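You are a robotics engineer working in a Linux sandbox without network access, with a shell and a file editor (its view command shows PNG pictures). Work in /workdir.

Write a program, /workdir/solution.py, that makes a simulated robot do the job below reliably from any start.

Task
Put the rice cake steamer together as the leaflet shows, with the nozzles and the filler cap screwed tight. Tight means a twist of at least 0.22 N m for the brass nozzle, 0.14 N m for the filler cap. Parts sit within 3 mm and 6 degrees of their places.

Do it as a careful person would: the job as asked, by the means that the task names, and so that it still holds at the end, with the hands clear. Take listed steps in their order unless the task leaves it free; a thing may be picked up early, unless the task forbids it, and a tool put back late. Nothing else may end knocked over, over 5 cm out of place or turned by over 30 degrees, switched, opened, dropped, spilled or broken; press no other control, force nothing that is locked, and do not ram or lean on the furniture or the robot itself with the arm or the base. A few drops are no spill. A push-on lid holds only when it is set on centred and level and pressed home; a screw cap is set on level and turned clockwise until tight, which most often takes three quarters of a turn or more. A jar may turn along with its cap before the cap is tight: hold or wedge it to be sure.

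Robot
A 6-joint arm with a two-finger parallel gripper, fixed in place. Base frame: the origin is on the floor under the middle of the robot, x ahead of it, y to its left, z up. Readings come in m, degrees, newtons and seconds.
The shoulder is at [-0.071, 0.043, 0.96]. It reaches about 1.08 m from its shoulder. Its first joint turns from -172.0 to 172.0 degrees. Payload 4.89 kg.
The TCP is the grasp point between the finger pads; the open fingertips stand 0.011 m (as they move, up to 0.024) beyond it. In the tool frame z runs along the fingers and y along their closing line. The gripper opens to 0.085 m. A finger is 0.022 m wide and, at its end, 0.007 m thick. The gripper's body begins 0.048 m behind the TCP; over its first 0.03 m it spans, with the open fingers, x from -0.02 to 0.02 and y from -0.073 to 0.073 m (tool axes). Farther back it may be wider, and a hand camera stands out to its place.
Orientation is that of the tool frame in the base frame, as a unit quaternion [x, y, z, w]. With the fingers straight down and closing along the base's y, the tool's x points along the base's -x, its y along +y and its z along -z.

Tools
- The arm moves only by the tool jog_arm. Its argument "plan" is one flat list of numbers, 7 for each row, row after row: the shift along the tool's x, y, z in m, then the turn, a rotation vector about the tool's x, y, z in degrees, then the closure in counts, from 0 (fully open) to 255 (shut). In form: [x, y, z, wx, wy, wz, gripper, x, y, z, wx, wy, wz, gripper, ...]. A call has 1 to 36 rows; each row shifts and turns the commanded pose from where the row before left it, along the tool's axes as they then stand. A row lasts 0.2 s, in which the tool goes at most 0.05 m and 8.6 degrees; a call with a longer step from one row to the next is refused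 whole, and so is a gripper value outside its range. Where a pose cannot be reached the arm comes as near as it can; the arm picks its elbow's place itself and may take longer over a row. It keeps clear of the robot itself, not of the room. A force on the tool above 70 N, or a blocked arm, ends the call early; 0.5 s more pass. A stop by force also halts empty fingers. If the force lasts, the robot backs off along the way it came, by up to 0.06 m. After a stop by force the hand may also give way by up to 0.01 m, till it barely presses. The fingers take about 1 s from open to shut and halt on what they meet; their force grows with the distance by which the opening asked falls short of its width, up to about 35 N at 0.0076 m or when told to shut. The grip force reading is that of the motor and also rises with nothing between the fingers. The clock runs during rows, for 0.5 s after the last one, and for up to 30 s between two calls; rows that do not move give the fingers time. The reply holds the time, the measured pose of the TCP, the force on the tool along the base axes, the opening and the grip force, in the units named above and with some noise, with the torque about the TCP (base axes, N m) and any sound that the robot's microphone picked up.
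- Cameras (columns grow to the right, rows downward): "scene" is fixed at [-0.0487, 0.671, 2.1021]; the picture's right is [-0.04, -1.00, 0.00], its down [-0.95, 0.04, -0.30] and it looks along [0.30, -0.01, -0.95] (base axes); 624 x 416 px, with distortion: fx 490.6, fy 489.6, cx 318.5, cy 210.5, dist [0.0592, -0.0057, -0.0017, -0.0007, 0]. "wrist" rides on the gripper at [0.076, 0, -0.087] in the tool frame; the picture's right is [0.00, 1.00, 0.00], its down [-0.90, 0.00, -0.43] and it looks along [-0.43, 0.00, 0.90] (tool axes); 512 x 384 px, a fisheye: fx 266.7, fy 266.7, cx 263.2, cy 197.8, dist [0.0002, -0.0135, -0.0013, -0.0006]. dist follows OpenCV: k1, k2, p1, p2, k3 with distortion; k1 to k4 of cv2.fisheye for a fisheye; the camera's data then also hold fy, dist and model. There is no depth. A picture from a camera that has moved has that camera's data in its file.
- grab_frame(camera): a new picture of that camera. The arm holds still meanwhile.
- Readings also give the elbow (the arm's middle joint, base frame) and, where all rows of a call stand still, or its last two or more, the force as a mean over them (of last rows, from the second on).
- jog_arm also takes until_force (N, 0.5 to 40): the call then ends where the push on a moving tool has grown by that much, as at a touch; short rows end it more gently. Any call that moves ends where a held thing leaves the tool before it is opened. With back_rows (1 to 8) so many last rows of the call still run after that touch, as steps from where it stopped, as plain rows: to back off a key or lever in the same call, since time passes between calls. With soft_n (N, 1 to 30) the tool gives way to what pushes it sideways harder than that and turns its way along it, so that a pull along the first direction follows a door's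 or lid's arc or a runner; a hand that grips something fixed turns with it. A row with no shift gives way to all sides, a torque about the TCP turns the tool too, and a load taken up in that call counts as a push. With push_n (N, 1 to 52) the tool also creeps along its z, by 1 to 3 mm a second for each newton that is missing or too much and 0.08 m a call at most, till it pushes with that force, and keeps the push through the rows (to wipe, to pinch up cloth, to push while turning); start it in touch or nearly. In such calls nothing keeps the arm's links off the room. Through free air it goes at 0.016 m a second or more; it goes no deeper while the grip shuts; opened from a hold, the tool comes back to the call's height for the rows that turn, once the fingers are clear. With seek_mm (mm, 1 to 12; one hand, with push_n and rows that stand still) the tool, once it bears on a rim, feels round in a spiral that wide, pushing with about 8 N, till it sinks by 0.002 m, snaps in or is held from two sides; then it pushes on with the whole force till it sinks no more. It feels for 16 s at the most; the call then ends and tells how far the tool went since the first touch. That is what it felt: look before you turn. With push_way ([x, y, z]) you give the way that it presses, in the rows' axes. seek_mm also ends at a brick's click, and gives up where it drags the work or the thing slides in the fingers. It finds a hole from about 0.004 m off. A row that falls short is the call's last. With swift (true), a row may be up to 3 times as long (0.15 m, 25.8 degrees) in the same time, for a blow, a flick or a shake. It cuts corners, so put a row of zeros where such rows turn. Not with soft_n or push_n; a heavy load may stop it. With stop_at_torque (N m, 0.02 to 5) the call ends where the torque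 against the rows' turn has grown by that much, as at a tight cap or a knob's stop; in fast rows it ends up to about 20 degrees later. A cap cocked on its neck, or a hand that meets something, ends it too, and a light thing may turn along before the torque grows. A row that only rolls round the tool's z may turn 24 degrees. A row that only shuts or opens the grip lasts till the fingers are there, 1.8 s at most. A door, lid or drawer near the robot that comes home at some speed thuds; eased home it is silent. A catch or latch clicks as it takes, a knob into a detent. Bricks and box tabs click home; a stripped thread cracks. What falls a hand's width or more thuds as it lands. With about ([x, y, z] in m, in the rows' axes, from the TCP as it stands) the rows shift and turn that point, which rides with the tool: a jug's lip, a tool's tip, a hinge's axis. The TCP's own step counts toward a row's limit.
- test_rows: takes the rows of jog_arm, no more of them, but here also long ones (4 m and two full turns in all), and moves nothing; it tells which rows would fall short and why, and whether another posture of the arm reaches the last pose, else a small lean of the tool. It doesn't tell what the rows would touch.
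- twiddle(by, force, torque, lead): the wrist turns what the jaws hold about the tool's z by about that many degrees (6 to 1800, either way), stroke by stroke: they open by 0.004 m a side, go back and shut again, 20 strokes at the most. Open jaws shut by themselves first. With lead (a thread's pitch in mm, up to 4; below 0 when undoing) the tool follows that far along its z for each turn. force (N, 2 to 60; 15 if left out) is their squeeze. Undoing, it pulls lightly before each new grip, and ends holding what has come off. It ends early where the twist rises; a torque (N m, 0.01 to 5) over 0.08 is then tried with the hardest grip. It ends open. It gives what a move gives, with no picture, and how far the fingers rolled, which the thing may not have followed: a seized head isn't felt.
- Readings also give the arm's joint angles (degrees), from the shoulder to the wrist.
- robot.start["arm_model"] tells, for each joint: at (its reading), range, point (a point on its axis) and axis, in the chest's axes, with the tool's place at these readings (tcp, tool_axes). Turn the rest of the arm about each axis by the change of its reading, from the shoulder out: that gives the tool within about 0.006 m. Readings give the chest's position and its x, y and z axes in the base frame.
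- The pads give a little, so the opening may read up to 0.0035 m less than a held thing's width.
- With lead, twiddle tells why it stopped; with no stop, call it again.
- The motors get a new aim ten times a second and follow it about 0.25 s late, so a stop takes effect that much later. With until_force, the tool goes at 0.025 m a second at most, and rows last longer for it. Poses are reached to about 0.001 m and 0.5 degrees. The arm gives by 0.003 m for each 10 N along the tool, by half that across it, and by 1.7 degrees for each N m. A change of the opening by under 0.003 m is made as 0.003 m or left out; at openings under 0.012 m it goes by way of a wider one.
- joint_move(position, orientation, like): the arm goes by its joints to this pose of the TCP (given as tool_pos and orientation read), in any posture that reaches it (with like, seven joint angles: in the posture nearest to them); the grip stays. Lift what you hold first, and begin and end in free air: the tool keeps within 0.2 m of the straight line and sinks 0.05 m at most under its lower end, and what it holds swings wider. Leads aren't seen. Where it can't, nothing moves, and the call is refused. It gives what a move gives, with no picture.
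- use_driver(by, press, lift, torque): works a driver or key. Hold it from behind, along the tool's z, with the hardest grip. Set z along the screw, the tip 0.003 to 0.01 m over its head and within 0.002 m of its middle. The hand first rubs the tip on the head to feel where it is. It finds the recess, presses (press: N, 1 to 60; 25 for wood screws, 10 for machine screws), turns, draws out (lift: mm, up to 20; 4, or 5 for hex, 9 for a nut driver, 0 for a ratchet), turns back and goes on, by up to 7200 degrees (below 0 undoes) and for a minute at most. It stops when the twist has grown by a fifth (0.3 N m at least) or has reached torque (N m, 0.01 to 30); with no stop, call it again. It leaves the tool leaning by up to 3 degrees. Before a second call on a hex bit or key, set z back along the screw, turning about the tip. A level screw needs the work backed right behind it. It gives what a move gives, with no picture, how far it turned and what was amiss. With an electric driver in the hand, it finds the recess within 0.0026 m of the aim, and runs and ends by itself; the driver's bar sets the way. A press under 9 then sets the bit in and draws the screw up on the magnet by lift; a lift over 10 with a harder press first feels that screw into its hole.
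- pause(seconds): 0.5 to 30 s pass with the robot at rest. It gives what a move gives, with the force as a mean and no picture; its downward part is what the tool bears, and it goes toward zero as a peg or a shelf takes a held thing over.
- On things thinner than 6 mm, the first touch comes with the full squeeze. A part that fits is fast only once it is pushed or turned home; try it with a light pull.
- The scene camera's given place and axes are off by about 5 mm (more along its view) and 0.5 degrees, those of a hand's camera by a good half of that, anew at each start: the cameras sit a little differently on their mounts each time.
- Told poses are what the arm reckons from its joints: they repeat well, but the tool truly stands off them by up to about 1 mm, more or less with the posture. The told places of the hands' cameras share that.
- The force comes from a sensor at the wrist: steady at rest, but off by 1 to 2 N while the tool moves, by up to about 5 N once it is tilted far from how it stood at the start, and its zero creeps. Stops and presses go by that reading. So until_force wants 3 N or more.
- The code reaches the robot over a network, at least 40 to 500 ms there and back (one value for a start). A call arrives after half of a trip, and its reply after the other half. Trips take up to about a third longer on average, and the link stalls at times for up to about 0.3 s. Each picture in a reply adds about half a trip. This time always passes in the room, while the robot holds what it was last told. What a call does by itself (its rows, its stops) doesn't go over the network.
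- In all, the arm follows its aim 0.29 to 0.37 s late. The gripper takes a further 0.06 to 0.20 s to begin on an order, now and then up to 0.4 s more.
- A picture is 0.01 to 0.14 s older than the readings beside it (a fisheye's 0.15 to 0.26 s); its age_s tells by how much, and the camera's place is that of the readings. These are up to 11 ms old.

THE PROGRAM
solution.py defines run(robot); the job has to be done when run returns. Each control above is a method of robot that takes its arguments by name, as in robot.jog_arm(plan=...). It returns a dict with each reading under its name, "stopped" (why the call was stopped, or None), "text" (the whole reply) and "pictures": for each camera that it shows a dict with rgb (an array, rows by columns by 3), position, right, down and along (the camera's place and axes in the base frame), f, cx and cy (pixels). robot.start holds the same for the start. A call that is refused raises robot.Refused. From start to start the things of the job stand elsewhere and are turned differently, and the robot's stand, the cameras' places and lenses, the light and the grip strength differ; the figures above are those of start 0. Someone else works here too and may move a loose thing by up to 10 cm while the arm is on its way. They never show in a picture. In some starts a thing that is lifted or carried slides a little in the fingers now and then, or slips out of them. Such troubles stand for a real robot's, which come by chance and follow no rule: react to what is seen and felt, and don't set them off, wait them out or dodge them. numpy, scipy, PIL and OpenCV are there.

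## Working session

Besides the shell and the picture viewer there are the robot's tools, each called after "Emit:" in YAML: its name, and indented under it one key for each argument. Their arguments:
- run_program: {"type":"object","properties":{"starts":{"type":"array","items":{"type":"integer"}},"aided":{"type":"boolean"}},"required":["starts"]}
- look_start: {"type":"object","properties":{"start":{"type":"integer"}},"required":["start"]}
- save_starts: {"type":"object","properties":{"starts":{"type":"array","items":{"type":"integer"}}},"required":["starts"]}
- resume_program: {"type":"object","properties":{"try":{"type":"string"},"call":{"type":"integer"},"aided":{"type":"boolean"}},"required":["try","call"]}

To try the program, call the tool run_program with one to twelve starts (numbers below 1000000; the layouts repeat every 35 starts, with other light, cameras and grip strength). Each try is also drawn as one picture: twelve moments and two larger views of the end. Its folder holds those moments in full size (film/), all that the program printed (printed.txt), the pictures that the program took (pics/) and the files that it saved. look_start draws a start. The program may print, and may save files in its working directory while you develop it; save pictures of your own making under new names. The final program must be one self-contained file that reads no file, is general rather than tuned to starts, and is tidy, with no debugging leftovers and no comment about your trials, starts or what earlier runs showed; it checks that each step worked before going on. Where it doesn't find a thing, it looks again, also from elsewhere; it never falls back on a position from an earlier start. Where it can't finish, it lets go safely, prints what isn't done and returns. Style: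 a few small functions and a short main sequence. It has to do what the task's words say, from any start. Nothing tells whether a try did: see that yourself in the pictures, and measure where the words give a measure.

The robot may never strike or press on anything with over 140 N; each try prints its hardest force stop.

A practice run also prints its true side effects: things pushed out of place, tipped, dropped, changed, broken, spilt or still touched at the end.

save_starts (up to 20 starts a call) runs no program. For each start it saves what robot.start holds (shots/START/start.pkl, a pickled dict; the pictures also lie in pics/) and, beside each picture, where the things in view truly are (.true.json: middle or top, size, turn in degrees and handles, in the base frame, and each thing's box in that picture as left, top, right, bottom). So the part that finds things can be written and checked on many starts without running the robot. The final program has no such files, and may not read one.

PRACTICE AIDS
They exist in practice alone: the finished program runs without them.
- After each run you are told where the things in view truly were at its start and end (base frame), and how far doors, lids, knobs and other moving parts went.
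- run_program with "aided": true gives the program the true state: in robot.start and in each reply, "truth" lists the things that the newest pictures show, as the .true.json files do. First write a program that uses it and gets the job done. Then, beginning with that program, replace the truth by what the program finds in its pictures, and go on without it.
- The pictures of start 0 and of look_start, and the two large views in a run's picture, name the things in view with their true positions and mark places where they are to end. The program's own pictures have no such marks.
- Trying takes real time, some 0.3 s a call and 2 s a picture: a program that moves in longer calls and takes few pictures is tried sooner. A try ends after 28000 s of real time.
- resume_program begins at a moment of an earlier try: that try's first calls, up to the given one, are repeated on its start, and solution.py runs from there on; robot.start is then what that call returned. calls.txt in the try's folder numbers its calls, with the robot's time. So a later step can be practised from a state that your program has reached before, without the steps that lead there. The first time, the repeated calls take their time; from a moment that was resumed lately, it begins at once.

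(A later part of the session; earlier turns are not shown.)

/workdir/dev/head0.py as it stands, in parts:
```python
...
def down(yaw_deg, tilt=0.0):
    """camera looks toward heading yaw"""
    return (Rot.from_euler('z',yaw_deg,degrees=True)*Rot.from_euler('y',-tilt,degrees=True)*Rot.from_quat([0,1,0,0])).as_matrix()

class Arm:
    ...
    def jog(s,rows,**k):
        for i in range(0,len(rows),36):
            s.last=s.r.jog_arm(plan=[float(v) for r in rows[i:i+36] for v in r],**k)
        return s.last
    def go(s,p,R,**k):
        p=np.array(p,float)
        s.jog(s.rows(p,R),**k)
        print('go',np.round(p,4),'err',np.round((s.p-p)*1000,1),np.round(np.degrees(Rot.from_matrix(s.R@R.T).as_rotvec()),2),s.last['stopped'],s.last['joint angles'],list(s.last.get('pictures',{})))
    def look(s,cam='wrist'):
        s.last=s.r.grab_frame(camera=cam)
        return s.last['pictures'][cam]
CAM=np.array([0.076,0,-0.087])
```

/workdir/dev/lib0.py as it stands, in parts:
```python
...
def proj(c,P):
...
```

```bash
cd /workdir; python3 - <<'E'
import re
s=open('dev/head0.py').read()
s=s.replace("""        s.last=s.r.grab_frame(camera=cam)
        return s.last['pictures'][cam]""","""        s.shot=s.r.grab_frame(camera=cam)
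        return s.shot['pictures'][cam]""")
open('dev/head0.py','w').write(s)
E
cat dev/head0.py > solution.py; cat >> solution.py <<'E'
def run(robot):
    a=Arm(robot)
    b0=np.array([0.374,1.088,0.74]);b1=np.array([0.678,0.801,0.74]);t0=np.array([0.477,1.196,1.0])
    u=b1-b0;v=t0-b0
    n=np.cross(u,v);n/=np.linalg.norm(n)
    a.go([0.35,0.7,1.1],down(46.7,30))
    R=down(46.7,62)
    for uu,vv,dd in [(0.5,0.7,0.26),(0.2,0.8,0.17),(0.4,0.8,0.16),(0.62,0.8,0.16),(0.8,0.8,0.17),(0.66,0.6,0.17),(0.4,0.6,0.17),(0.2,0.6,0.17),(0.25,0.5,0.18),(0.75,0.5,0.18)]:
        c=b0+u*uu+v*vv+n*dd
        R=down(46.7,52)
        a.go(c-R@CAM,R)
        a.look()
    print(a.shot['text'],a.shot.keys())
    R=down(46.7,20)
    a.go([0.45,0.75,1.05],R)
    for tgt in [(0.463,0.773,0.83),(0.248,0.969,0.75),(0.163,0.871,0.76),(0.35,0.75,0.85),(0.624,0.522,0.84),(0.56,0.463,0.80),(0.68,0.58,0.82)]:
        c=np.array(tgt)+[-0.07,-0.07,0.2]
        a.go(c-R@CAM,R)
        a.look()
E
```

```text
(no output)
```

Emit:
run_program:
  starts: [0]
  aided: true

```text
start 0: the program ran to its end; ended at 31 s after 36 calls; force stops 0; side effects: none; picture: runs/004_start0/film.png
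truly, at the start (base frame, m): steamer boiler middle [0.463, 0.773, 0.788], turned -26.0 degrees; drip dish middle [0.248, 0.969, 0.752], turned -16.0 degrees; bamboo tube middle [0.575, 0.575, 0.799], turned -47.0 degrees; rattan sleeve middle [0.511, 0.515, 0.764], turned -47.0 degrees; bamboo tube middle [0.624, 0.522, 0.799], turned -7.0 degrees; rattan sleeve middle [0.56, 0.463, 0.764], turned -47.0 degrees; bamboo tube middle [0.673, 0.469, 0.799], turned 33.0 degrees; rattan sleeve middle [0.602, 0.415, 0.764], turned 51.0 degrees; push stick middle [0.72, 0.543, 0.813], turned -47.0 degrees; brass nozzle middle [0.11, 0.917, 0.76], turned -41.0 degrees; brass nozzle middle [0.163, 0.871, 0.76], turned -41.0 degrees; brass nozzle middle [0.215, 0.825, 0.76], turned -41.0 degrees; filler cap middle [0.652, 0.617, 0.755], turned -47.0 degrees
truly, at the end (base frame, m): steamer boiler middle [0.463, 0.773, 0.788], turned -26.0 degrees; drip dish middle [0.248, 0.969, 0.752], turned -16.0 degrees; bamboo tube middle [0.575, 0.575, 0.799], turned -47.0 degrees; rattan sleeve middle [0.511, 0.515, 0.764], turned -47.0 degrees; bamboo tube middle [0.624, 0.522, 0.799], turned -7.0 degrees; rattan sleeve middle [0.56, 0.463, 0.764], turned -47.0 degrees; bamboo tube middle [0.673, 0.469, 0.799], turned 33.0 degrees; rattan sleeve middle [0.602, 0.415, 0.764], turned 51.0 degrees; push stick middle [0.72, 0.543, 0.813], turned -47.0 degrees; brass nozzle middle [0.11, 0.917, 0.76], turned -41.0 degrees; brass nozzle middle [0.163, 0.871, 0.76], turned -41.0 degrees; brass nozzle middle [0.215, 0.825, 0.76], turned -41.0 degrees; filler cap middle [0.652, 0.617, 0.755], turned -47.0 degrees; bamboo tube tray middle [0.62, 0.519, 0.752], turned -47.0 degrees;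 leaflet middle [0.597, 1.004, 0.873], turned -44.0 degrees
go [0.35 0.7  1.1 ] err [1.2 0.5 0.3] [-0.12  0.18 -0.13] None [59.3, 22.8, 0.0, 80.5, 132.5, 96.2, 11.1] []
go [0.5224 0.9401 1.0578] err [-1.5 -0.4 -0.8] [0.12 0.09 0.29] None [58.6, 71.1, 0.0, 14.4, 137.0, 99.1, 7.3] []
go [0.4951 1.0937 1.039 ] err [  23.5 -145.5   18.2] [ 0.38 -0.13  0.28] None [59.1, 76.9, 0.0, 2.7, 131.4, 99.5, 7.6] []
go [0.5618 1.0426 1.034 ] err [-43.2 -94.4  23.2] [ 0.38 -0.13  0.28] None [59.1, 76.8, 0.0, 2.9, 131.5, 99.5, 7.6] []
go [0.6287 0.9795 1.034 ] err [-108.1  -31.5   22.1] [ 0.38 -0.13  0.28] None [58.9, 77.6, 0.0, 1.6, 131.0, 99.3, 7.5] []
go [0.6775 0.9215 1.039 ] err [-147.1   22.8   15.9] [ 0.51 -0.18  0.31] None [58.2, 77.9, 0.0, 1.2, 131.0, 98.7, 7.1] []
go [0.6143 0.9401 0.987 ] err [-75.6   2.3  59.4] [ 0.51 -0.18  0.31] None [57.7, 78.5, 0.0, 1.2, 131.7, 98.4, 6.7] []
go [0.5353 1.0147 0.987 ] err [  2.7 -71.3  57.5] [ 0.67 -0.28  0.37] None [57.8, 78.7, 0.0, 1.2, 131.9, 98.3, 6.7] []
go [0.4745 1.0721 0.987 ] err [  62.3 -127.9   56.4] [ 0.67 -0.28  0.37] None [57.9, 78.7, 0.0, 1.2, 132.0, 98.4, 6.8] []
go [0.4734 1.0407 0.9659] err [ 61.  -94.4  75.1] [ 0.74 -0.31  0.56] None [58.0, 79.0, 0.0, 1.2, 132.4, 98.4, 6.9] []
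go [0.6254 0.8972 0.9659] err [0.4 0.1 0.3] [ 0.11 -0.3  -0.15] None [51.4, 75.6, 0.0, 19.0, 146.7, 93.9, 2.9] []
taken dict_keys(['stopped', 'text', 'taken', 'truth', 'pictures'])
go [0.45 0.75 1.05] err [ 0.1 -0.6  0.1] [ 0.05 -0.05 -0.03] None [54.1, 39.4, 0.0, 57.1, 116.5, 92.5, 7.0] []
go [0.4624 0.7766 0.9742] err [0.2 0.3 0.4] [-0.1   0.01 -0.04] None [54.6, 46.5, 0.0, 55.9, 122.1, 92.7, 7.4] []
go [0.2474 0.9726 0.8942] err [  9.5 -11.9   3.9] [ 0.11 -0.05  0.35] None [72.6, 78.8, 0.0, 3.6, 100.8, 98.4, 24.2] []
go [0.1624 0.8746 0.9042] err [-0.4  0.2  1.2] [ 0.29  0.07 -0.24] None [77.4, 52.0, 0.0, 55.8, 125.4, 100.0, 29.3] []
go [0.3494 0.7536 0.9942] err [1.2 0.3 0.2] [-0.09  0.28 -0.05] None [60.8, 36.2, 0.0, 70.8, 126.2, 94.7, 13.4] []
go [0.6234 0.5256 0.9842] err [0.9 0.3 0.7] [ 0.08 -0.16  0.07] None [31.3, 30.7, 0.0, 81.2, 131.5, 84.8, -14.6] []
go [0.5594 0.4666 0.9442] err [-0.7  0.1 -0. ] [-0.1   0.01 -0.04] None [29.8, 22.5, 0.0, 100.6, 142.3, 84.4, -16.0] []
go [0.6794 0.5836 0.9642] err [ 0.4  0.9 -0.2] [-0.46  0.24  0.01] None [33.0, 42.9, 0.0, 63.8, 125.7, 85.6, -13.0] []
```

```bash
cd /workdir; ls runs/004_start0 runs/004_start0/pics | tr '\n' ' '; cat > dev/grid.py <<'E'
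import sys,cv2,numpy as np
# grid.py out cols scale files...
out,cols,sc=sys.argv[1],int(sys.argv[2]),float(sys.argv[3])
ims=[]
for f in sys.argv[4:]:
    im=cv2.imread(f); im=cv2.resize(im,None,fx=sc,fy=sc,interpolation=cv2.INTER_CUBIC)
    cv2.putText(im,f.split('/')[-1][:-4],(3,14),0,0.5,(0,255,255),1); ims.append(im)
h=max(i.shape[0] for i in ims);w=max(i.shape[1] for i in ims)
ims=[cv2.copyMakeBorder(i,0,h-i.shape[0],0,w-i.shape[1],0) for i in ims]
while len(ims)%cols: ims.append(np.zeros_like(ims[0]))
cv2.imwrite(out,np.vstack([np.hstack(ims[i:i+cols]) for i in range(0,len(ims),cols)]))
E
P=runs/004_start0/pics; python3 dev/grid.py dev/a.png 2 2 $(ls $P/*wrist.png | sed -n '2p;11p')
```

```text
runs/004_start0: calls.txt film film.png pics printed.txt solution.py  runs/004_start0/pics: 000_scene.json 000_scene.png 000_wrist.json 000_wrist.png 003_wrist.json 003_wrist.png 006_wrist.json 006_wrist.png 008_wrist.json 008_wrist.png 010_wrist.json 010_wrist.png 012_wrist.json 012_wrist.png 014_wrist.json 014_wrist.png 017_wrist.json 017_wrist.png 019_wrist.json 019_wrist.png 021_wrist.json 021_wrist.png 023_wrist.json 023_wrist.png 027_wrist.json 027_wrist.png 029_wrist.json 029_wrist.png 032_wrist.json 032_wrist.png 034_wrist.json 034_wrist.png 036_wrist.json 036_wrist.png 039_wrist.json 039_wrist.png 041_wrist.json 041_wrist.png 
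```

View /workdir/dev/a.png

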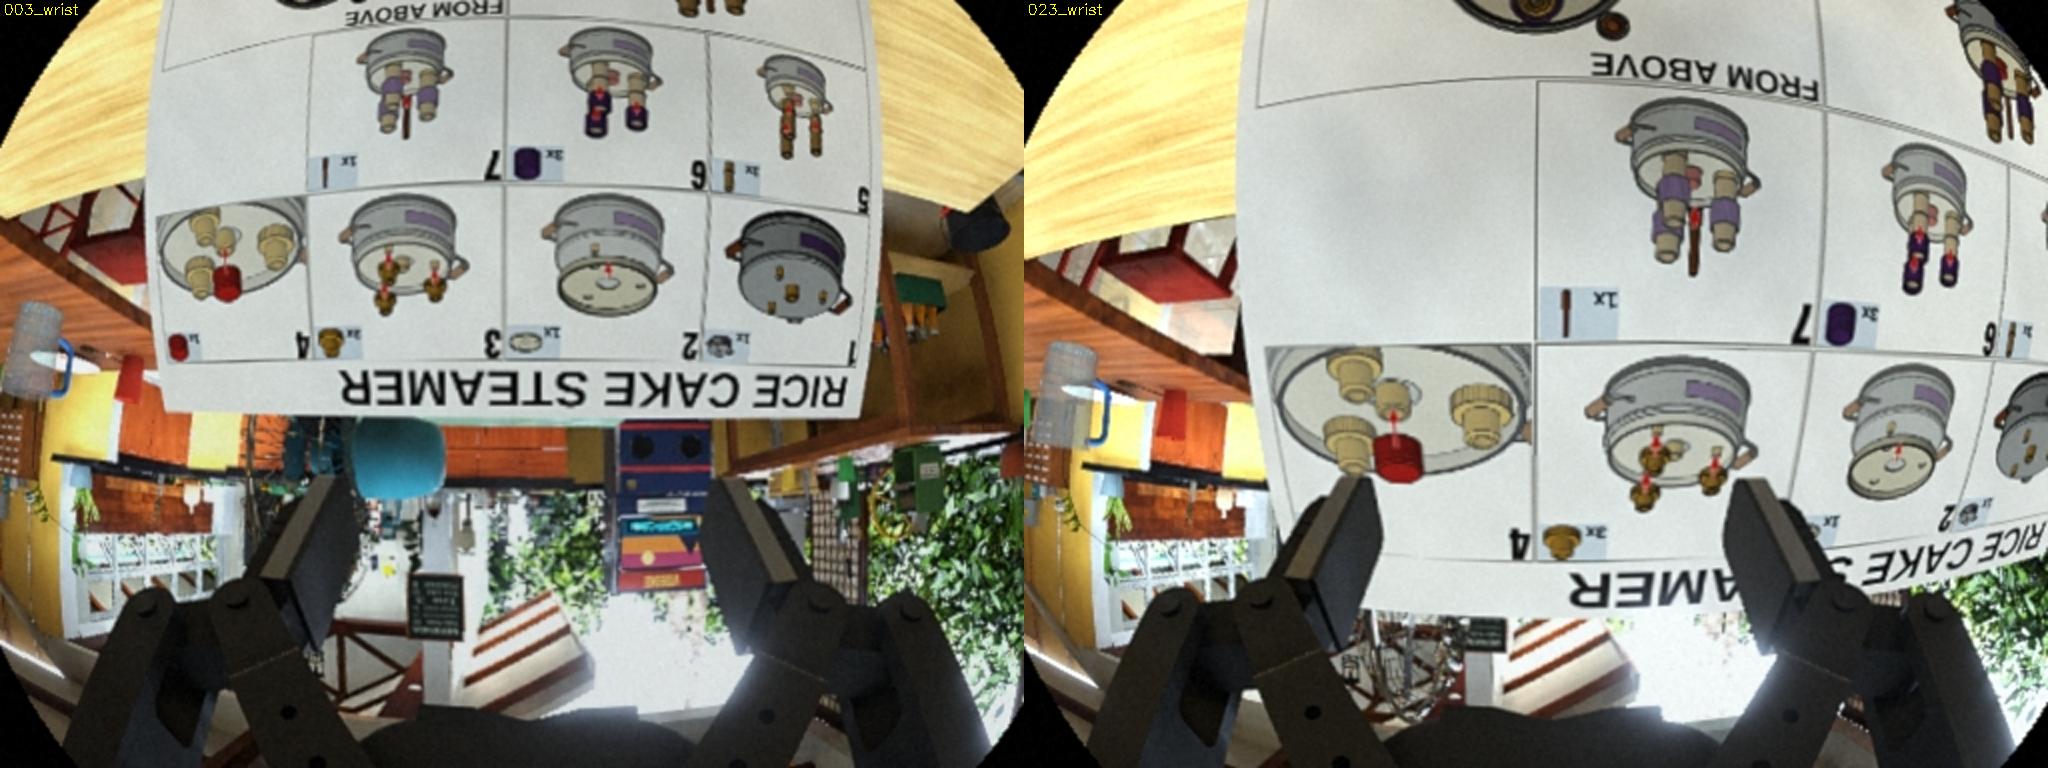

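```bash
cd /workdir; cat >> dev/lib0.py <<'E'
import json
def load(path):
    c=json.load(open(path+'.json')); c['rgb']=cv2.imread(path+'.png')[:,:,::-1].copy()
    for k in ('position','right','down','along','dist'): c[k]=np.array(c[k],float)
    return c
def plane_view(c,o,u,v,w,h):
    X,Y=np.meshgrid(np.arange(w),np.arange(h))
    P=np.array(o)+X[...,None]*np.array(u)+Y[...,None]*np.array(v)
    m=proj(c,P).astype(np.float32)
    return cv2.remap(c['rgb'],m[...,0],m[...,1],cv2.INTER_CUBIC)
E
python3 - <<'E'
import sys;sys.path.insert(0,'dev')
from lib0 import *
b0=np.array([0.374,1.088,0.74]);b1=np.array([0.678,0.801,0.74]);t0=np.array([0.477,1.196,1.0])
u=b1-b0;v=b0-t0
c=load('runs/004_start0/pics/023_wrist')
a=plane_view(c,t0+0.3*u+0.1*v,u/2000,v/1430,1300,1350)
cv2.imwrite('dev/a.png',a[:,:,::-1])
E
P=runs/004_start0/pics; python3 dev/grid.py dev/b.png 2 2 $P/027_wrist.png $P/032_wrist.png $P/036_wrist.png $P/041_wrist.png
```

```text
(no output)
```

View /workdir/dev/a.png

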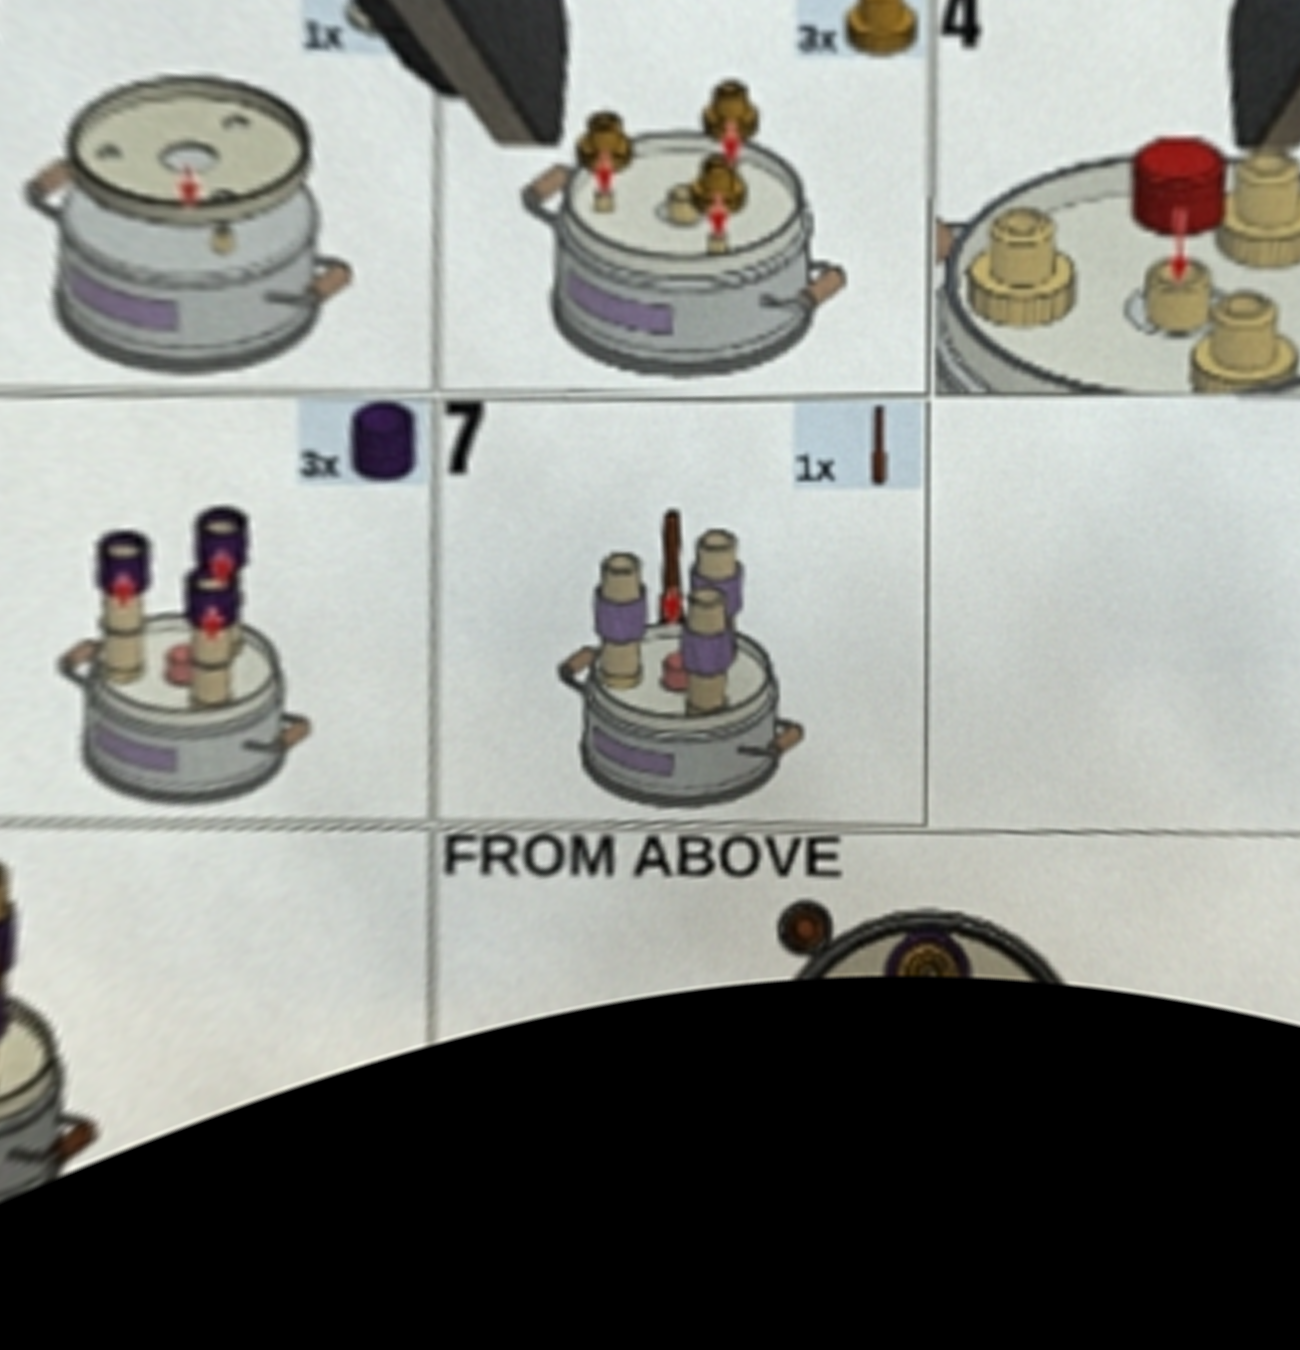

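View /workdir/dev/b.png

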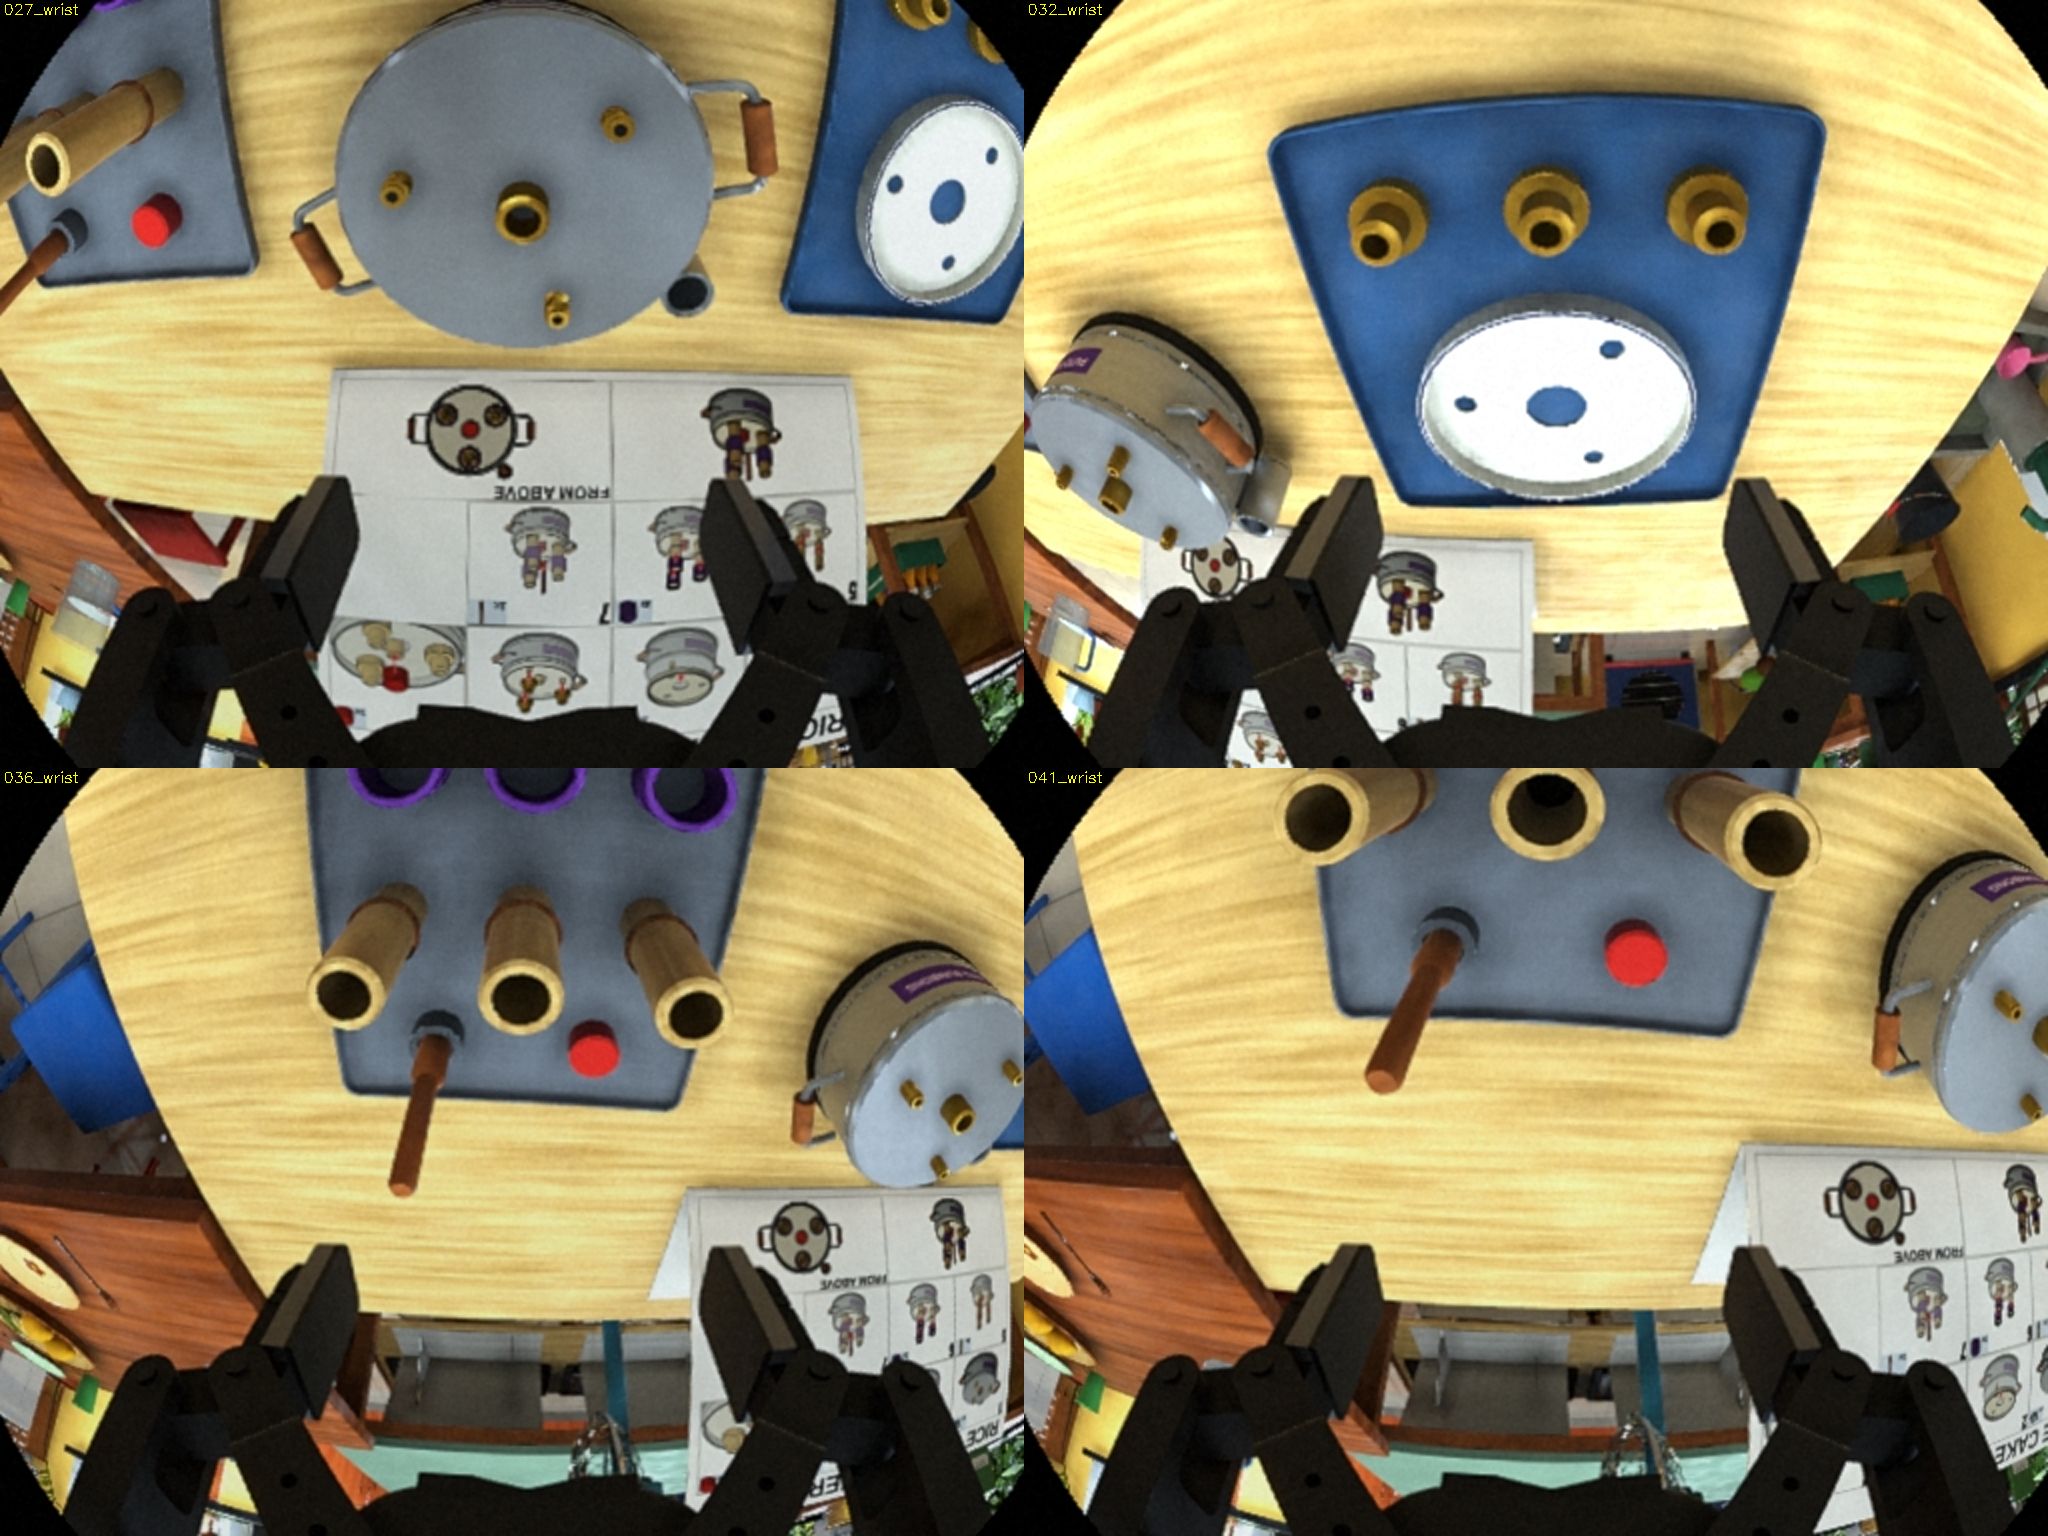

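View /workdir/runs/004_start0/film.png

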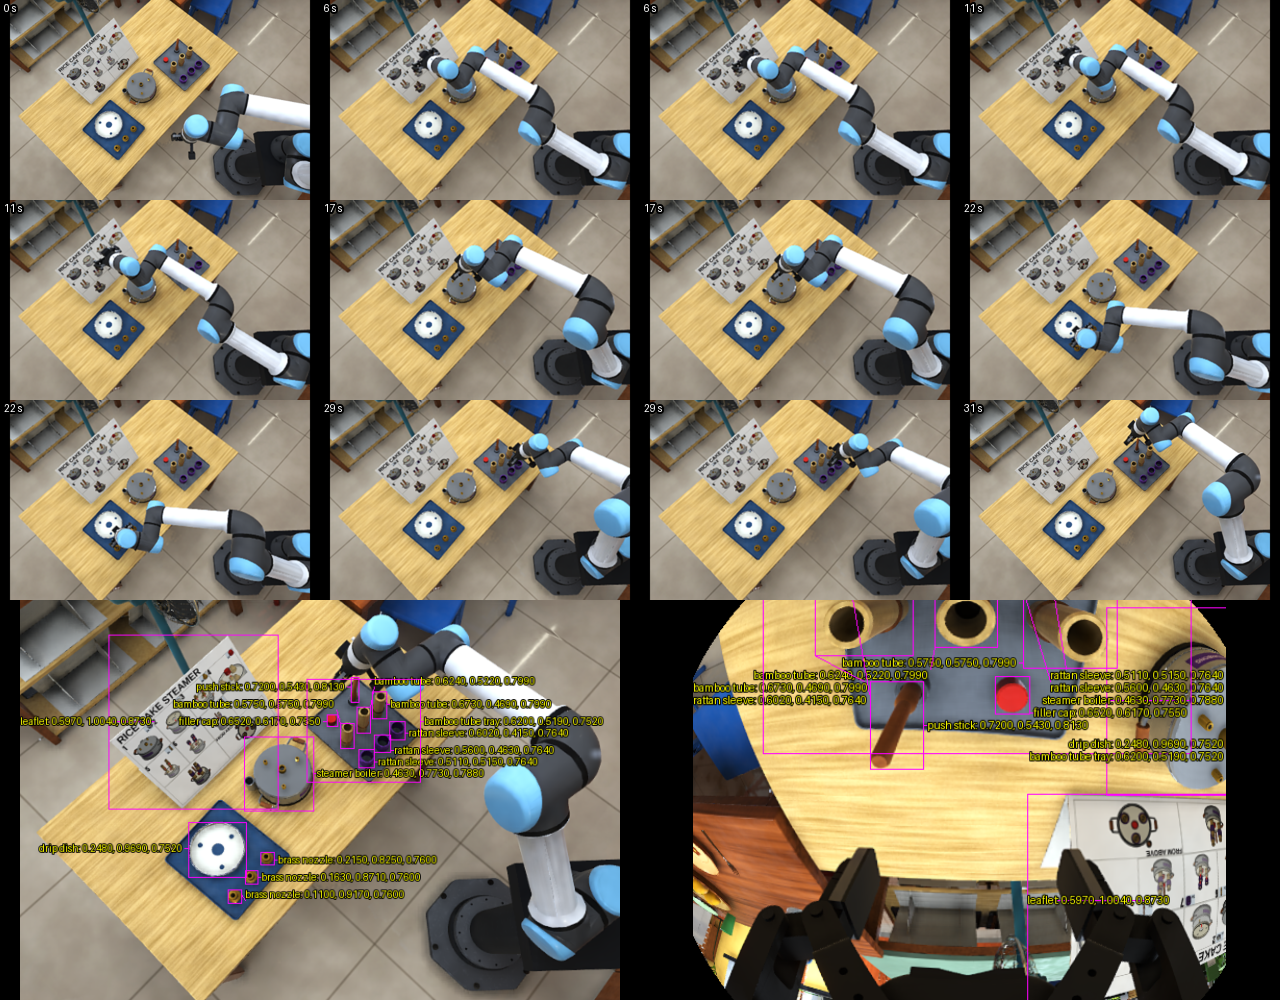

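```bash
cd /workdir; cat >> dev/head0.py <<'E'
def slack(p,R):
    """metres of reach left, wrist roll in degrees"""
    z=R[:,2]; w=np.asarray(p)-0.2421*z-[0.06,0,0.96]
    q1=np.arctan2(w[1],w[0])-np.arcsin(0.134/np.hypot(w[0],w[1]))
    n=np.array([-np.sin(q1),np.cos(q1),0]); a5=np.cross(z,n); a5/=np.linalg.norm(a5)
    j4=w-0.1*a5-0.134*n
    return 0.817-np.linalg.norm(j4), np.degrees(np.arctan2(a5@R[:,1],-a5@R[:,0])), np.degrees(q1)
E
cat dev/head0.py > solution.py; cat >> solution.py <<'E'
def run(robot):
    a=Arm(robot)
    def st(t): print(t,a.last['time_s'],a.last['tool_pos'],a.last['orientation'],a.last['force'],a.last['wrist_torque'])
    a.go([0.35,0.65,1.0],down(46.7,0)); st('moved')
    for i in range(3): a.jog([[0]*7]); st('zero')
    a.last=robot.pause(seconds=1); st('pause')
    for i in range(4): a.jog([[0.0003,0,0,0,0,0,0]]); st('+0.3x')
    for i in range(4): a.jog([[0,0,0.0003,0,0,0,0]]); st('+0.3z')
    for i in range(3): a.go([0.35,0.65,1.0],down(46.7,0))
    def view(tgt,yaw,tilt,dist,ang=20):
        R=down(yaw,tilt)
        # target seen at ang degrees from tool z
        d=R@np.array([-np.sin(np.radians(ang)),0,np.cos(np.radians(ang))])
        p=np.array(tgt)-d*dist-R@CAM
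        s=slack(p,R)
        print(np.round(p,3),np.round(s,3))
        if s[0]<0.01 or p[2]<0.80: print('skip'); return
        a.go([*a.p[:2],max(a.p[2],0.93)],a.R)
        a.go([*p[:2],max(p[2],0.93)],R)
        rows=a.rows(p,R)+[[0]*7]*2
        a.jog(rows); st('view')
        c=a.look()
        print('  mount',np.round(a.R.T@(c['position']-a.p),4),np.round(a.R.T@c['along'],4),np.round(a.R.T@c['right'],4))
    B=(0.463,0.773,0.82)
    for yaw,tilt,dist in [(50,0,0.2),(50,25,0.16),(50,45,0.2),(110,10,0.2),(170,-25,0.2),(210,-25,0.17),(150,0,0.2),(90,20,0.16),(0,10,0.18),(-50,0,0.2),(-100,-25,0.2),(-40,-10,0.25),(40,0,0.3)]:
        view(B,yaw,tilt,dist)
    for yaw,tilt,dist in [(70,30,0.2),(70,40,0.15),(30,30,0.2),(110,30,0.2)]:
        view((0.248,0.969,0.75),yaw,tilt,dist,25)
    for yaw,tilt,dist in [(70,20,0.16),(70,45,0.16),(30,20,0.18)]:
        view((0.163,0.871,0.76),yaw,tilt,dist,25)
    a.go([0.4,0.6,1.0],down(40,0))
    for yaw,tilt,dist in [(43,0,0.26),(43,30,0.26),(100,0,0.26),(-20,0,0.26),(43,-15,0.24)]:
        view((0.62,0.52,0.80),yaw,tilt,dist,15)
    view((0.56,0.463,0.77),43,35,0.17,20)
    view((0.56,0.463,0.77),43,10,0.17,10)
E
```

```text
(no output)
```

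Emit:
run_program:
  starts: [0]
  aided: true

```text
start 0: the program ran to its end; ended at 146 s after 121 calls; force stops 0; side effects: none; picture: runs/005_start0/film.png
truly, at the start (base frame, m): steamer boiler middle [0.463, 0.773, 0.788], turned -26.0 degrees; drip dish middle [0.248, 0.969, 0.752], turned -16.0 degrees; bamboo tube middle [0.575, 0.575, 0.799], turned -47.0 degrees; rattan sleeve middle [0.511, 0.515, 0.764], turned -47.0 degrees; bamboo tube middle [0.624, 0.522, 0.799], turned -7.0 degrees; rattan sleeve middle [0.56, 0.463, 0.764], turned -47.0 degrees; bamboo tube middle [0.673, 0.469, 0.799], turned 33.0 degrees; rattan sleeve middle [0.602, 0.415, 0.764], turned 51.0 degrees; push stick middle [0.72, 0.543, 0.813], turned -47.0 degrees; brass nozzle middle [0.11, 0.917, 0.76], turned -41.0 degrees; brass nozzle middle [0.163, 0.871, 0.76], turned -41.0 degrees; brass nozzle middle [0.215, 0.825, 0.76], turned -41.0 degrees; filler cap middle [0.652, 0.617, 0.755], turned -47.0 degrees
truly, at the end (base frame, m): steamer boiler middle [0.463, 0.773, 0.788], turned -26.0 degrees; drip dish middle [0.248, 0.969, 0.752], turned -16.0 degrees; bamboo tube middle [0.575, 0.575, 0.799], turned -47.0 degrees; rattan sleeve middle [0.511, 0.515, 0.764], turned -47.0 degrees; bamboo tube middle [0.624, 0.522, 0.799], turned -7.0 degrees; rattan sleeve middle [0.56, 0.463, 0.764], turned -47.0 degrees; bamboo tube middle [0.673, 0.469, 0.799], turned 33.0 degrees; rattan sleeve middle [0.602, 0.415, 0.764], turned 51.0 degrees; push stick middle [0.72, 0.543, 0.813], turned -47.0 degrees; brass nozzle middle [0.11, 0.917, 0.76], turned -41.0 degrees; brass nozzle middle [0.163, 0.871, 0.76], turned -41.0 degrees; brass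 nozzle middle [0.215, 0.825, 0.76], turned -41.0 degrees; filler cap middle [0.652, 0.617, 0.755], turned -47.0 degrees; bamboo tube tray middle [0.62, 0.519, 0.752], turned -47.0 degrees
0.238] [-1.1, 0.3, -0.4] [0.01, -0.14, -0.11]
  mount [ 0.0761  0.0001 -0.0863] [-4.289e-01 -7.000e-04  9.033e-01] [-7.0000e-04  1.0001e+00  4.0000e-04]
[0.618 0.529 0.964] [  0.115 -66.612  33.388]
go [0.5664 0.4693 0.9461] err [0. 0. 0.] [0. 0. 0.] None [29.2, 22.3, 0.0, 106.4, 157.6, 83.2, -12.1] []
go [0.6185 0.5286 0.9641] err [-0.9 -0.9  1. ] [ 0.1  -0.24 -0.18] None [33.4, 39.7, 0.0, 62.2, 102.1, 90.1, -66.5] []
view 125.8 [0.6186, 0.5288, 0.964] [0.765, -0.644, 0.001, -0.003] [-0.8, 0.1, -0.3] [-0.01, -0.1, -0.01]
  mount [ 0.0761 -0.0003 -0.0866] [-4.287e-01  5.000e-04  9.035e-01] [-0.001  1.    -0.001]
[0.628 0.517 0.964] [ 0.116 52.255 32.255]
go [0.6186 0.5288 0.964 ] err [0. 0. 0.] [0. 0. 0.] None [33.4, 39.9, 0.0, 62.0, 102.2, 90.1, -66.4] []
go [0.6282 0.517  0.9641] err [ 0.8  0.2 -0.2] [ 0.13  0.09 -0.04] None [32.2, 40.0, 0.0, 61.7, 101.7, 89.9, 52.2] []
view 131.8 [0.6281, 0.5173, 0.9636] [0.172, 0.985, 0.001, -0.001] [-0.6, 0.4, 0.2] [-0.04, -0.06, 0.01]
  mount [ 0.0761  0.0003 -0.0865] [-4.304e-01 -8.000e-04  9.026e-01] [-1.e-04  1.e+00  8.e-04]
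[0.657 0.555 0.936] [ 1.1000e-02 -8.5880e+00  3.4113e+01]
go [0.6281 0.5173 0.9636] err [0. 0. 0.] [0. 0. 0.] None [32.2, 39.9, 0.0, 61.9, 101.8, 89.9, 52.0] []
go [0.6572 0.5547 0.9363] err [-0.3 -0.2  0.1] [-0.39  0.04  0.12] None [34.2, 64.3, 0.0, 18.2, 67.4, 92.5, -8.6] []
view 136.6 [0.6569, 0.5542, 0.9365] [-0.365, 0.922, -0.046, -0.121] [0.4, -0.2, 0.3] [0.05, 0.05, 0.03]
  mount [ 0.0759  0.0001 -0.0867] [-4.296e-01 -6.000e-04  9.031e-01] [-1.5e-03  1.0e+00 -1.0e-04]
[0.54  0.445 0.84 ] [  0.402 -12.658  27.668]
go [0.6569 0.5542 0.9365] err [0.1 0.  0.1] [0. 0. 0.] None [34.1, 63.6, 0.0, 19.6, 68.4, 92.1, -8.8] []
go [0.5402 0.4445 0.93  ] err [-0.5  0.5  0.5] [ 0.09  0.15 -0.15] None [27.7, 20.2, 0.0, 116.6, 170.8, 81.3, -12.4] []
view 141.4 [0.5405, 0.4444, 0.8394] [-0.349, 0.887, 0.109, 0.281] [-1.5, 1.1, -0.4] [-0.07, -0.18, -0.21]
  mount [ 0.0761  0.0002 -0.086 ] [-0.4292 -0.0015  0.9032] [-0.0013  1.      0.001 ]
[0.583 0.485 0.857] [  0.245 -11.546  31.281]
go [0.5405 0.4444 0.93  ] err [-0.1  0.1 -0.2] [ 0.02  0.04 -0.14] None [27.8, 20.3, 0.0, 116.6, 171.1, 81.6, -12.5] []
go [0.5833 0.4847 0.93  ] err [0.  0.5 0.3] [-0.14  0.08 -0.13] None [31.3, 29.7, 0.0, 87.1, 126.4, 88.1, -11.4] []
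view 145.8 [0.5834, 0.4845, 0.8571] [-0.364, 0.927, 0.032, 0.08] [-0.5, 0.4, -0.1] [-0.04, -0.06, -0.01]
  mount [ 0.076  -0.0001 -0.0863] [-0.4298 -0.001   0.9029] [8.0e-04 1.0e+00 1.5e-03]
```

```bash
cd /workdir; head -20 runs/005_start0/printed.txt; grep mount runs/005_start0/printed.txt | cut -c1-34; P=runs/005_start0/pics; python3 dev/grid.py dev/a.png 6 0.66 $(ls $P/*wrist.png | tail -n +2); head -5 runs/005_start0/calls.txt | cut -c1-250
```

```text
go [0.35 0.65 1.  ] err [-0.1  0.   0.9] [ 0.2  -0.17  0.22] None [55.1, 30.4, 0.0, 72.0, 102.6, 90.0, 8.3] []
moved 2.9 [0.3499, 0.65, 1.0009] [-0.398, 0.917, 0.001, 0.002] [0.3, 0.0, 0.1] [0.01, 0.05, -0.01]
zero 4.7 [0.3499, 0.65, 1.0008] [-0.398, 0.917, 0.001, 0.002] [0.1, 0.0, 0.5] [0.02, 0.02, -0.01]
zero 5.6 [0.3499, 0.65, 1.0009] [-0.398, 0.917, 0.001, 0.002] [0.3, 0.1, 0.1] [-0.01, 0.04, -0.02]
zero 6.5 [0.3499, 0.65, 1.0009] [-0.398, 0.917, 0.001, 0.002] [0.3, -0.2, 0.4] [0.03, 0.04, -0.01]
pause 8.0 [0.3499, 0.65, 1.0009] [-0.398, 0.917, 0.001, 0.002] [0.2, 0.0, 0.4] [0.01, 0.04, -0.01]
+0.3x 8.9 [0.3499, 0.65, 1.0008] [-0.398, 0.917, 0.001, 0.002] [0.3, -0.1, 0.3] [0.02, 0.05, -0.01]
+0.3x 9.8 [0.3499, 0.65, 1.0008] [-0.398, 0.917, 0.001, 0.002] [0.2, -0.1, 0.3] [0.02, 0.03, -0.01]
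+0.3x 10.7 [0.3499, 0.6492, 0.9998] [-0.398, 0.917, 0.001, 0.002] [-0.2, 0.1, 0.0] [-0.01, -0.01, 0.0]
+0.3x 11.6 [0.3499, 0.6491, 0.9998] [-0.398, 0.917, 0.001, 0.002] [0.1, 0.1, 0.1] [-0.01, 0.02, 0.0]
+0.3z 12.5 [0.3499, 0.6491, 0.9998] [-0.398, 0.917, 0.001, 0.002] [0.1, 0.2, 0.5] [-0.02, 0.03, 0.0]
+0.3z 13.4 [0.3499, 0.6491, 0.9997] [-0.398, 0.917, 0.001, 0.002] [0.2, 0.3, 0.1] [-0.03, 0.03, 0.0]
+0.3z 14.3 [0.3499, 0.6491, 0.9998] [-0.398, 0.917, 0.001, 0.002] [0.0, 0.1, 0.3] [-0.01, 0.02, -0.01]
+0.3z 15.2 [0.3498, 0.649, 0.9988] [-0.398, 0.917, 0.001, 0.002] [0.2, 0.2, 0.0] [-0.01, 0.03, 0.0]
go [0.35 0.65 1.  ] err [-0.2  0.2  0.1] [-0.29  0.38 -0.29] None [55.1, 30.8, 0.0, 71.4, 101.7, 89.9, 8.7] []
go [0.35 0.65 1.  ] err [-0.3  0.   0.3] [ 0.2  -0.17  0.22] None [55.1, 30.4, 0.0, 72.1, 102.8, 90.1, 8.2] []
go [0.35 0.65 1.  ] err [-0.3 -0.2  0.3] [ 0.2  -0.17  0.22] None [55.1, 30.4, 0.0, 72.0, 102.6, 90.0, 8.3] []
[0.468 0.779 0.921] [2.2000e-02 3.5910e+00 5.3591e+01]
go [0.3497 0.6498 1.0003] err [-0.1  0.   0. ] [0. 0. 0.] None [55.1, 30.4, 0.0, 72.0, 102.6, 90.0, 8.3] []
go [0.4679 0.7788 0.93  ] err [ 1.  -1.1 -1.5] [-0.35  0.21 -0.61] None [53.5, 62.9, 0.0, 24.4, 87.0, 90.1, 4.1] []
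  mount [ 0.0755 -0.0001 -0.0866] 
  mount [ 0.0759 -0.0001 -0.0861] 
  mount [ 0.0764  0.0003 -0.0865] 
  mount [ 0.0761 -0.0006 -0.0865] 
  mount [ 0.0762 -0.0003 -0.0865] 
  mount [ 0.0769 -0.     -0.0863] 
  mount [ 0.0767 -0.0006 -0.0863] 
  mount [ 0.0762 -0.0007 -0.0863] 
  mount [ 0.0759  0.0004 -0.0865] 
  mount [ 0.0763  0.0003 -0.0865] 
  mount [ 0.0767  0.0005 -0.0863] 
  mount [ 0.076   0.0006 -0.0865] 
  mount [ 0.076   0.0001 -0.0865] 
  mount [ 0.0758 -0.0002 -0.0862] 
  mount [ 0.0761  0.0002 -0.0862] 
  mount [ 0.0764 -0.0005 -0.0862] 
  mount [ 0.0762 -0.0001 -0.0861] 
  mount [ 0.0761 -0.0003 -0.0862] 
  mount [ 0.0759 -0.     -0.0864] 
  mount [ 0.0758 -0.0001 -0.0863] 
  mount [ 0.0761  0.0001 -0.0863] 
  mount [ 0.0761 -0.0003 -0.0866] 
  mount [ 0.0761  0.0003 -0.0865] 
  mount [ 0.0759  0.0001 -0.0867] 
  mount [ 0.0761  0.0002 -0.086 ] 
  mount [ 0.076  -0.0001 -0.0863] 
1 2.9 s jog_arm
2 4.7 s jog_arm
3 5.6 s jog_arm
4 6.5 s jog_arm
5 8.0 s pause
```

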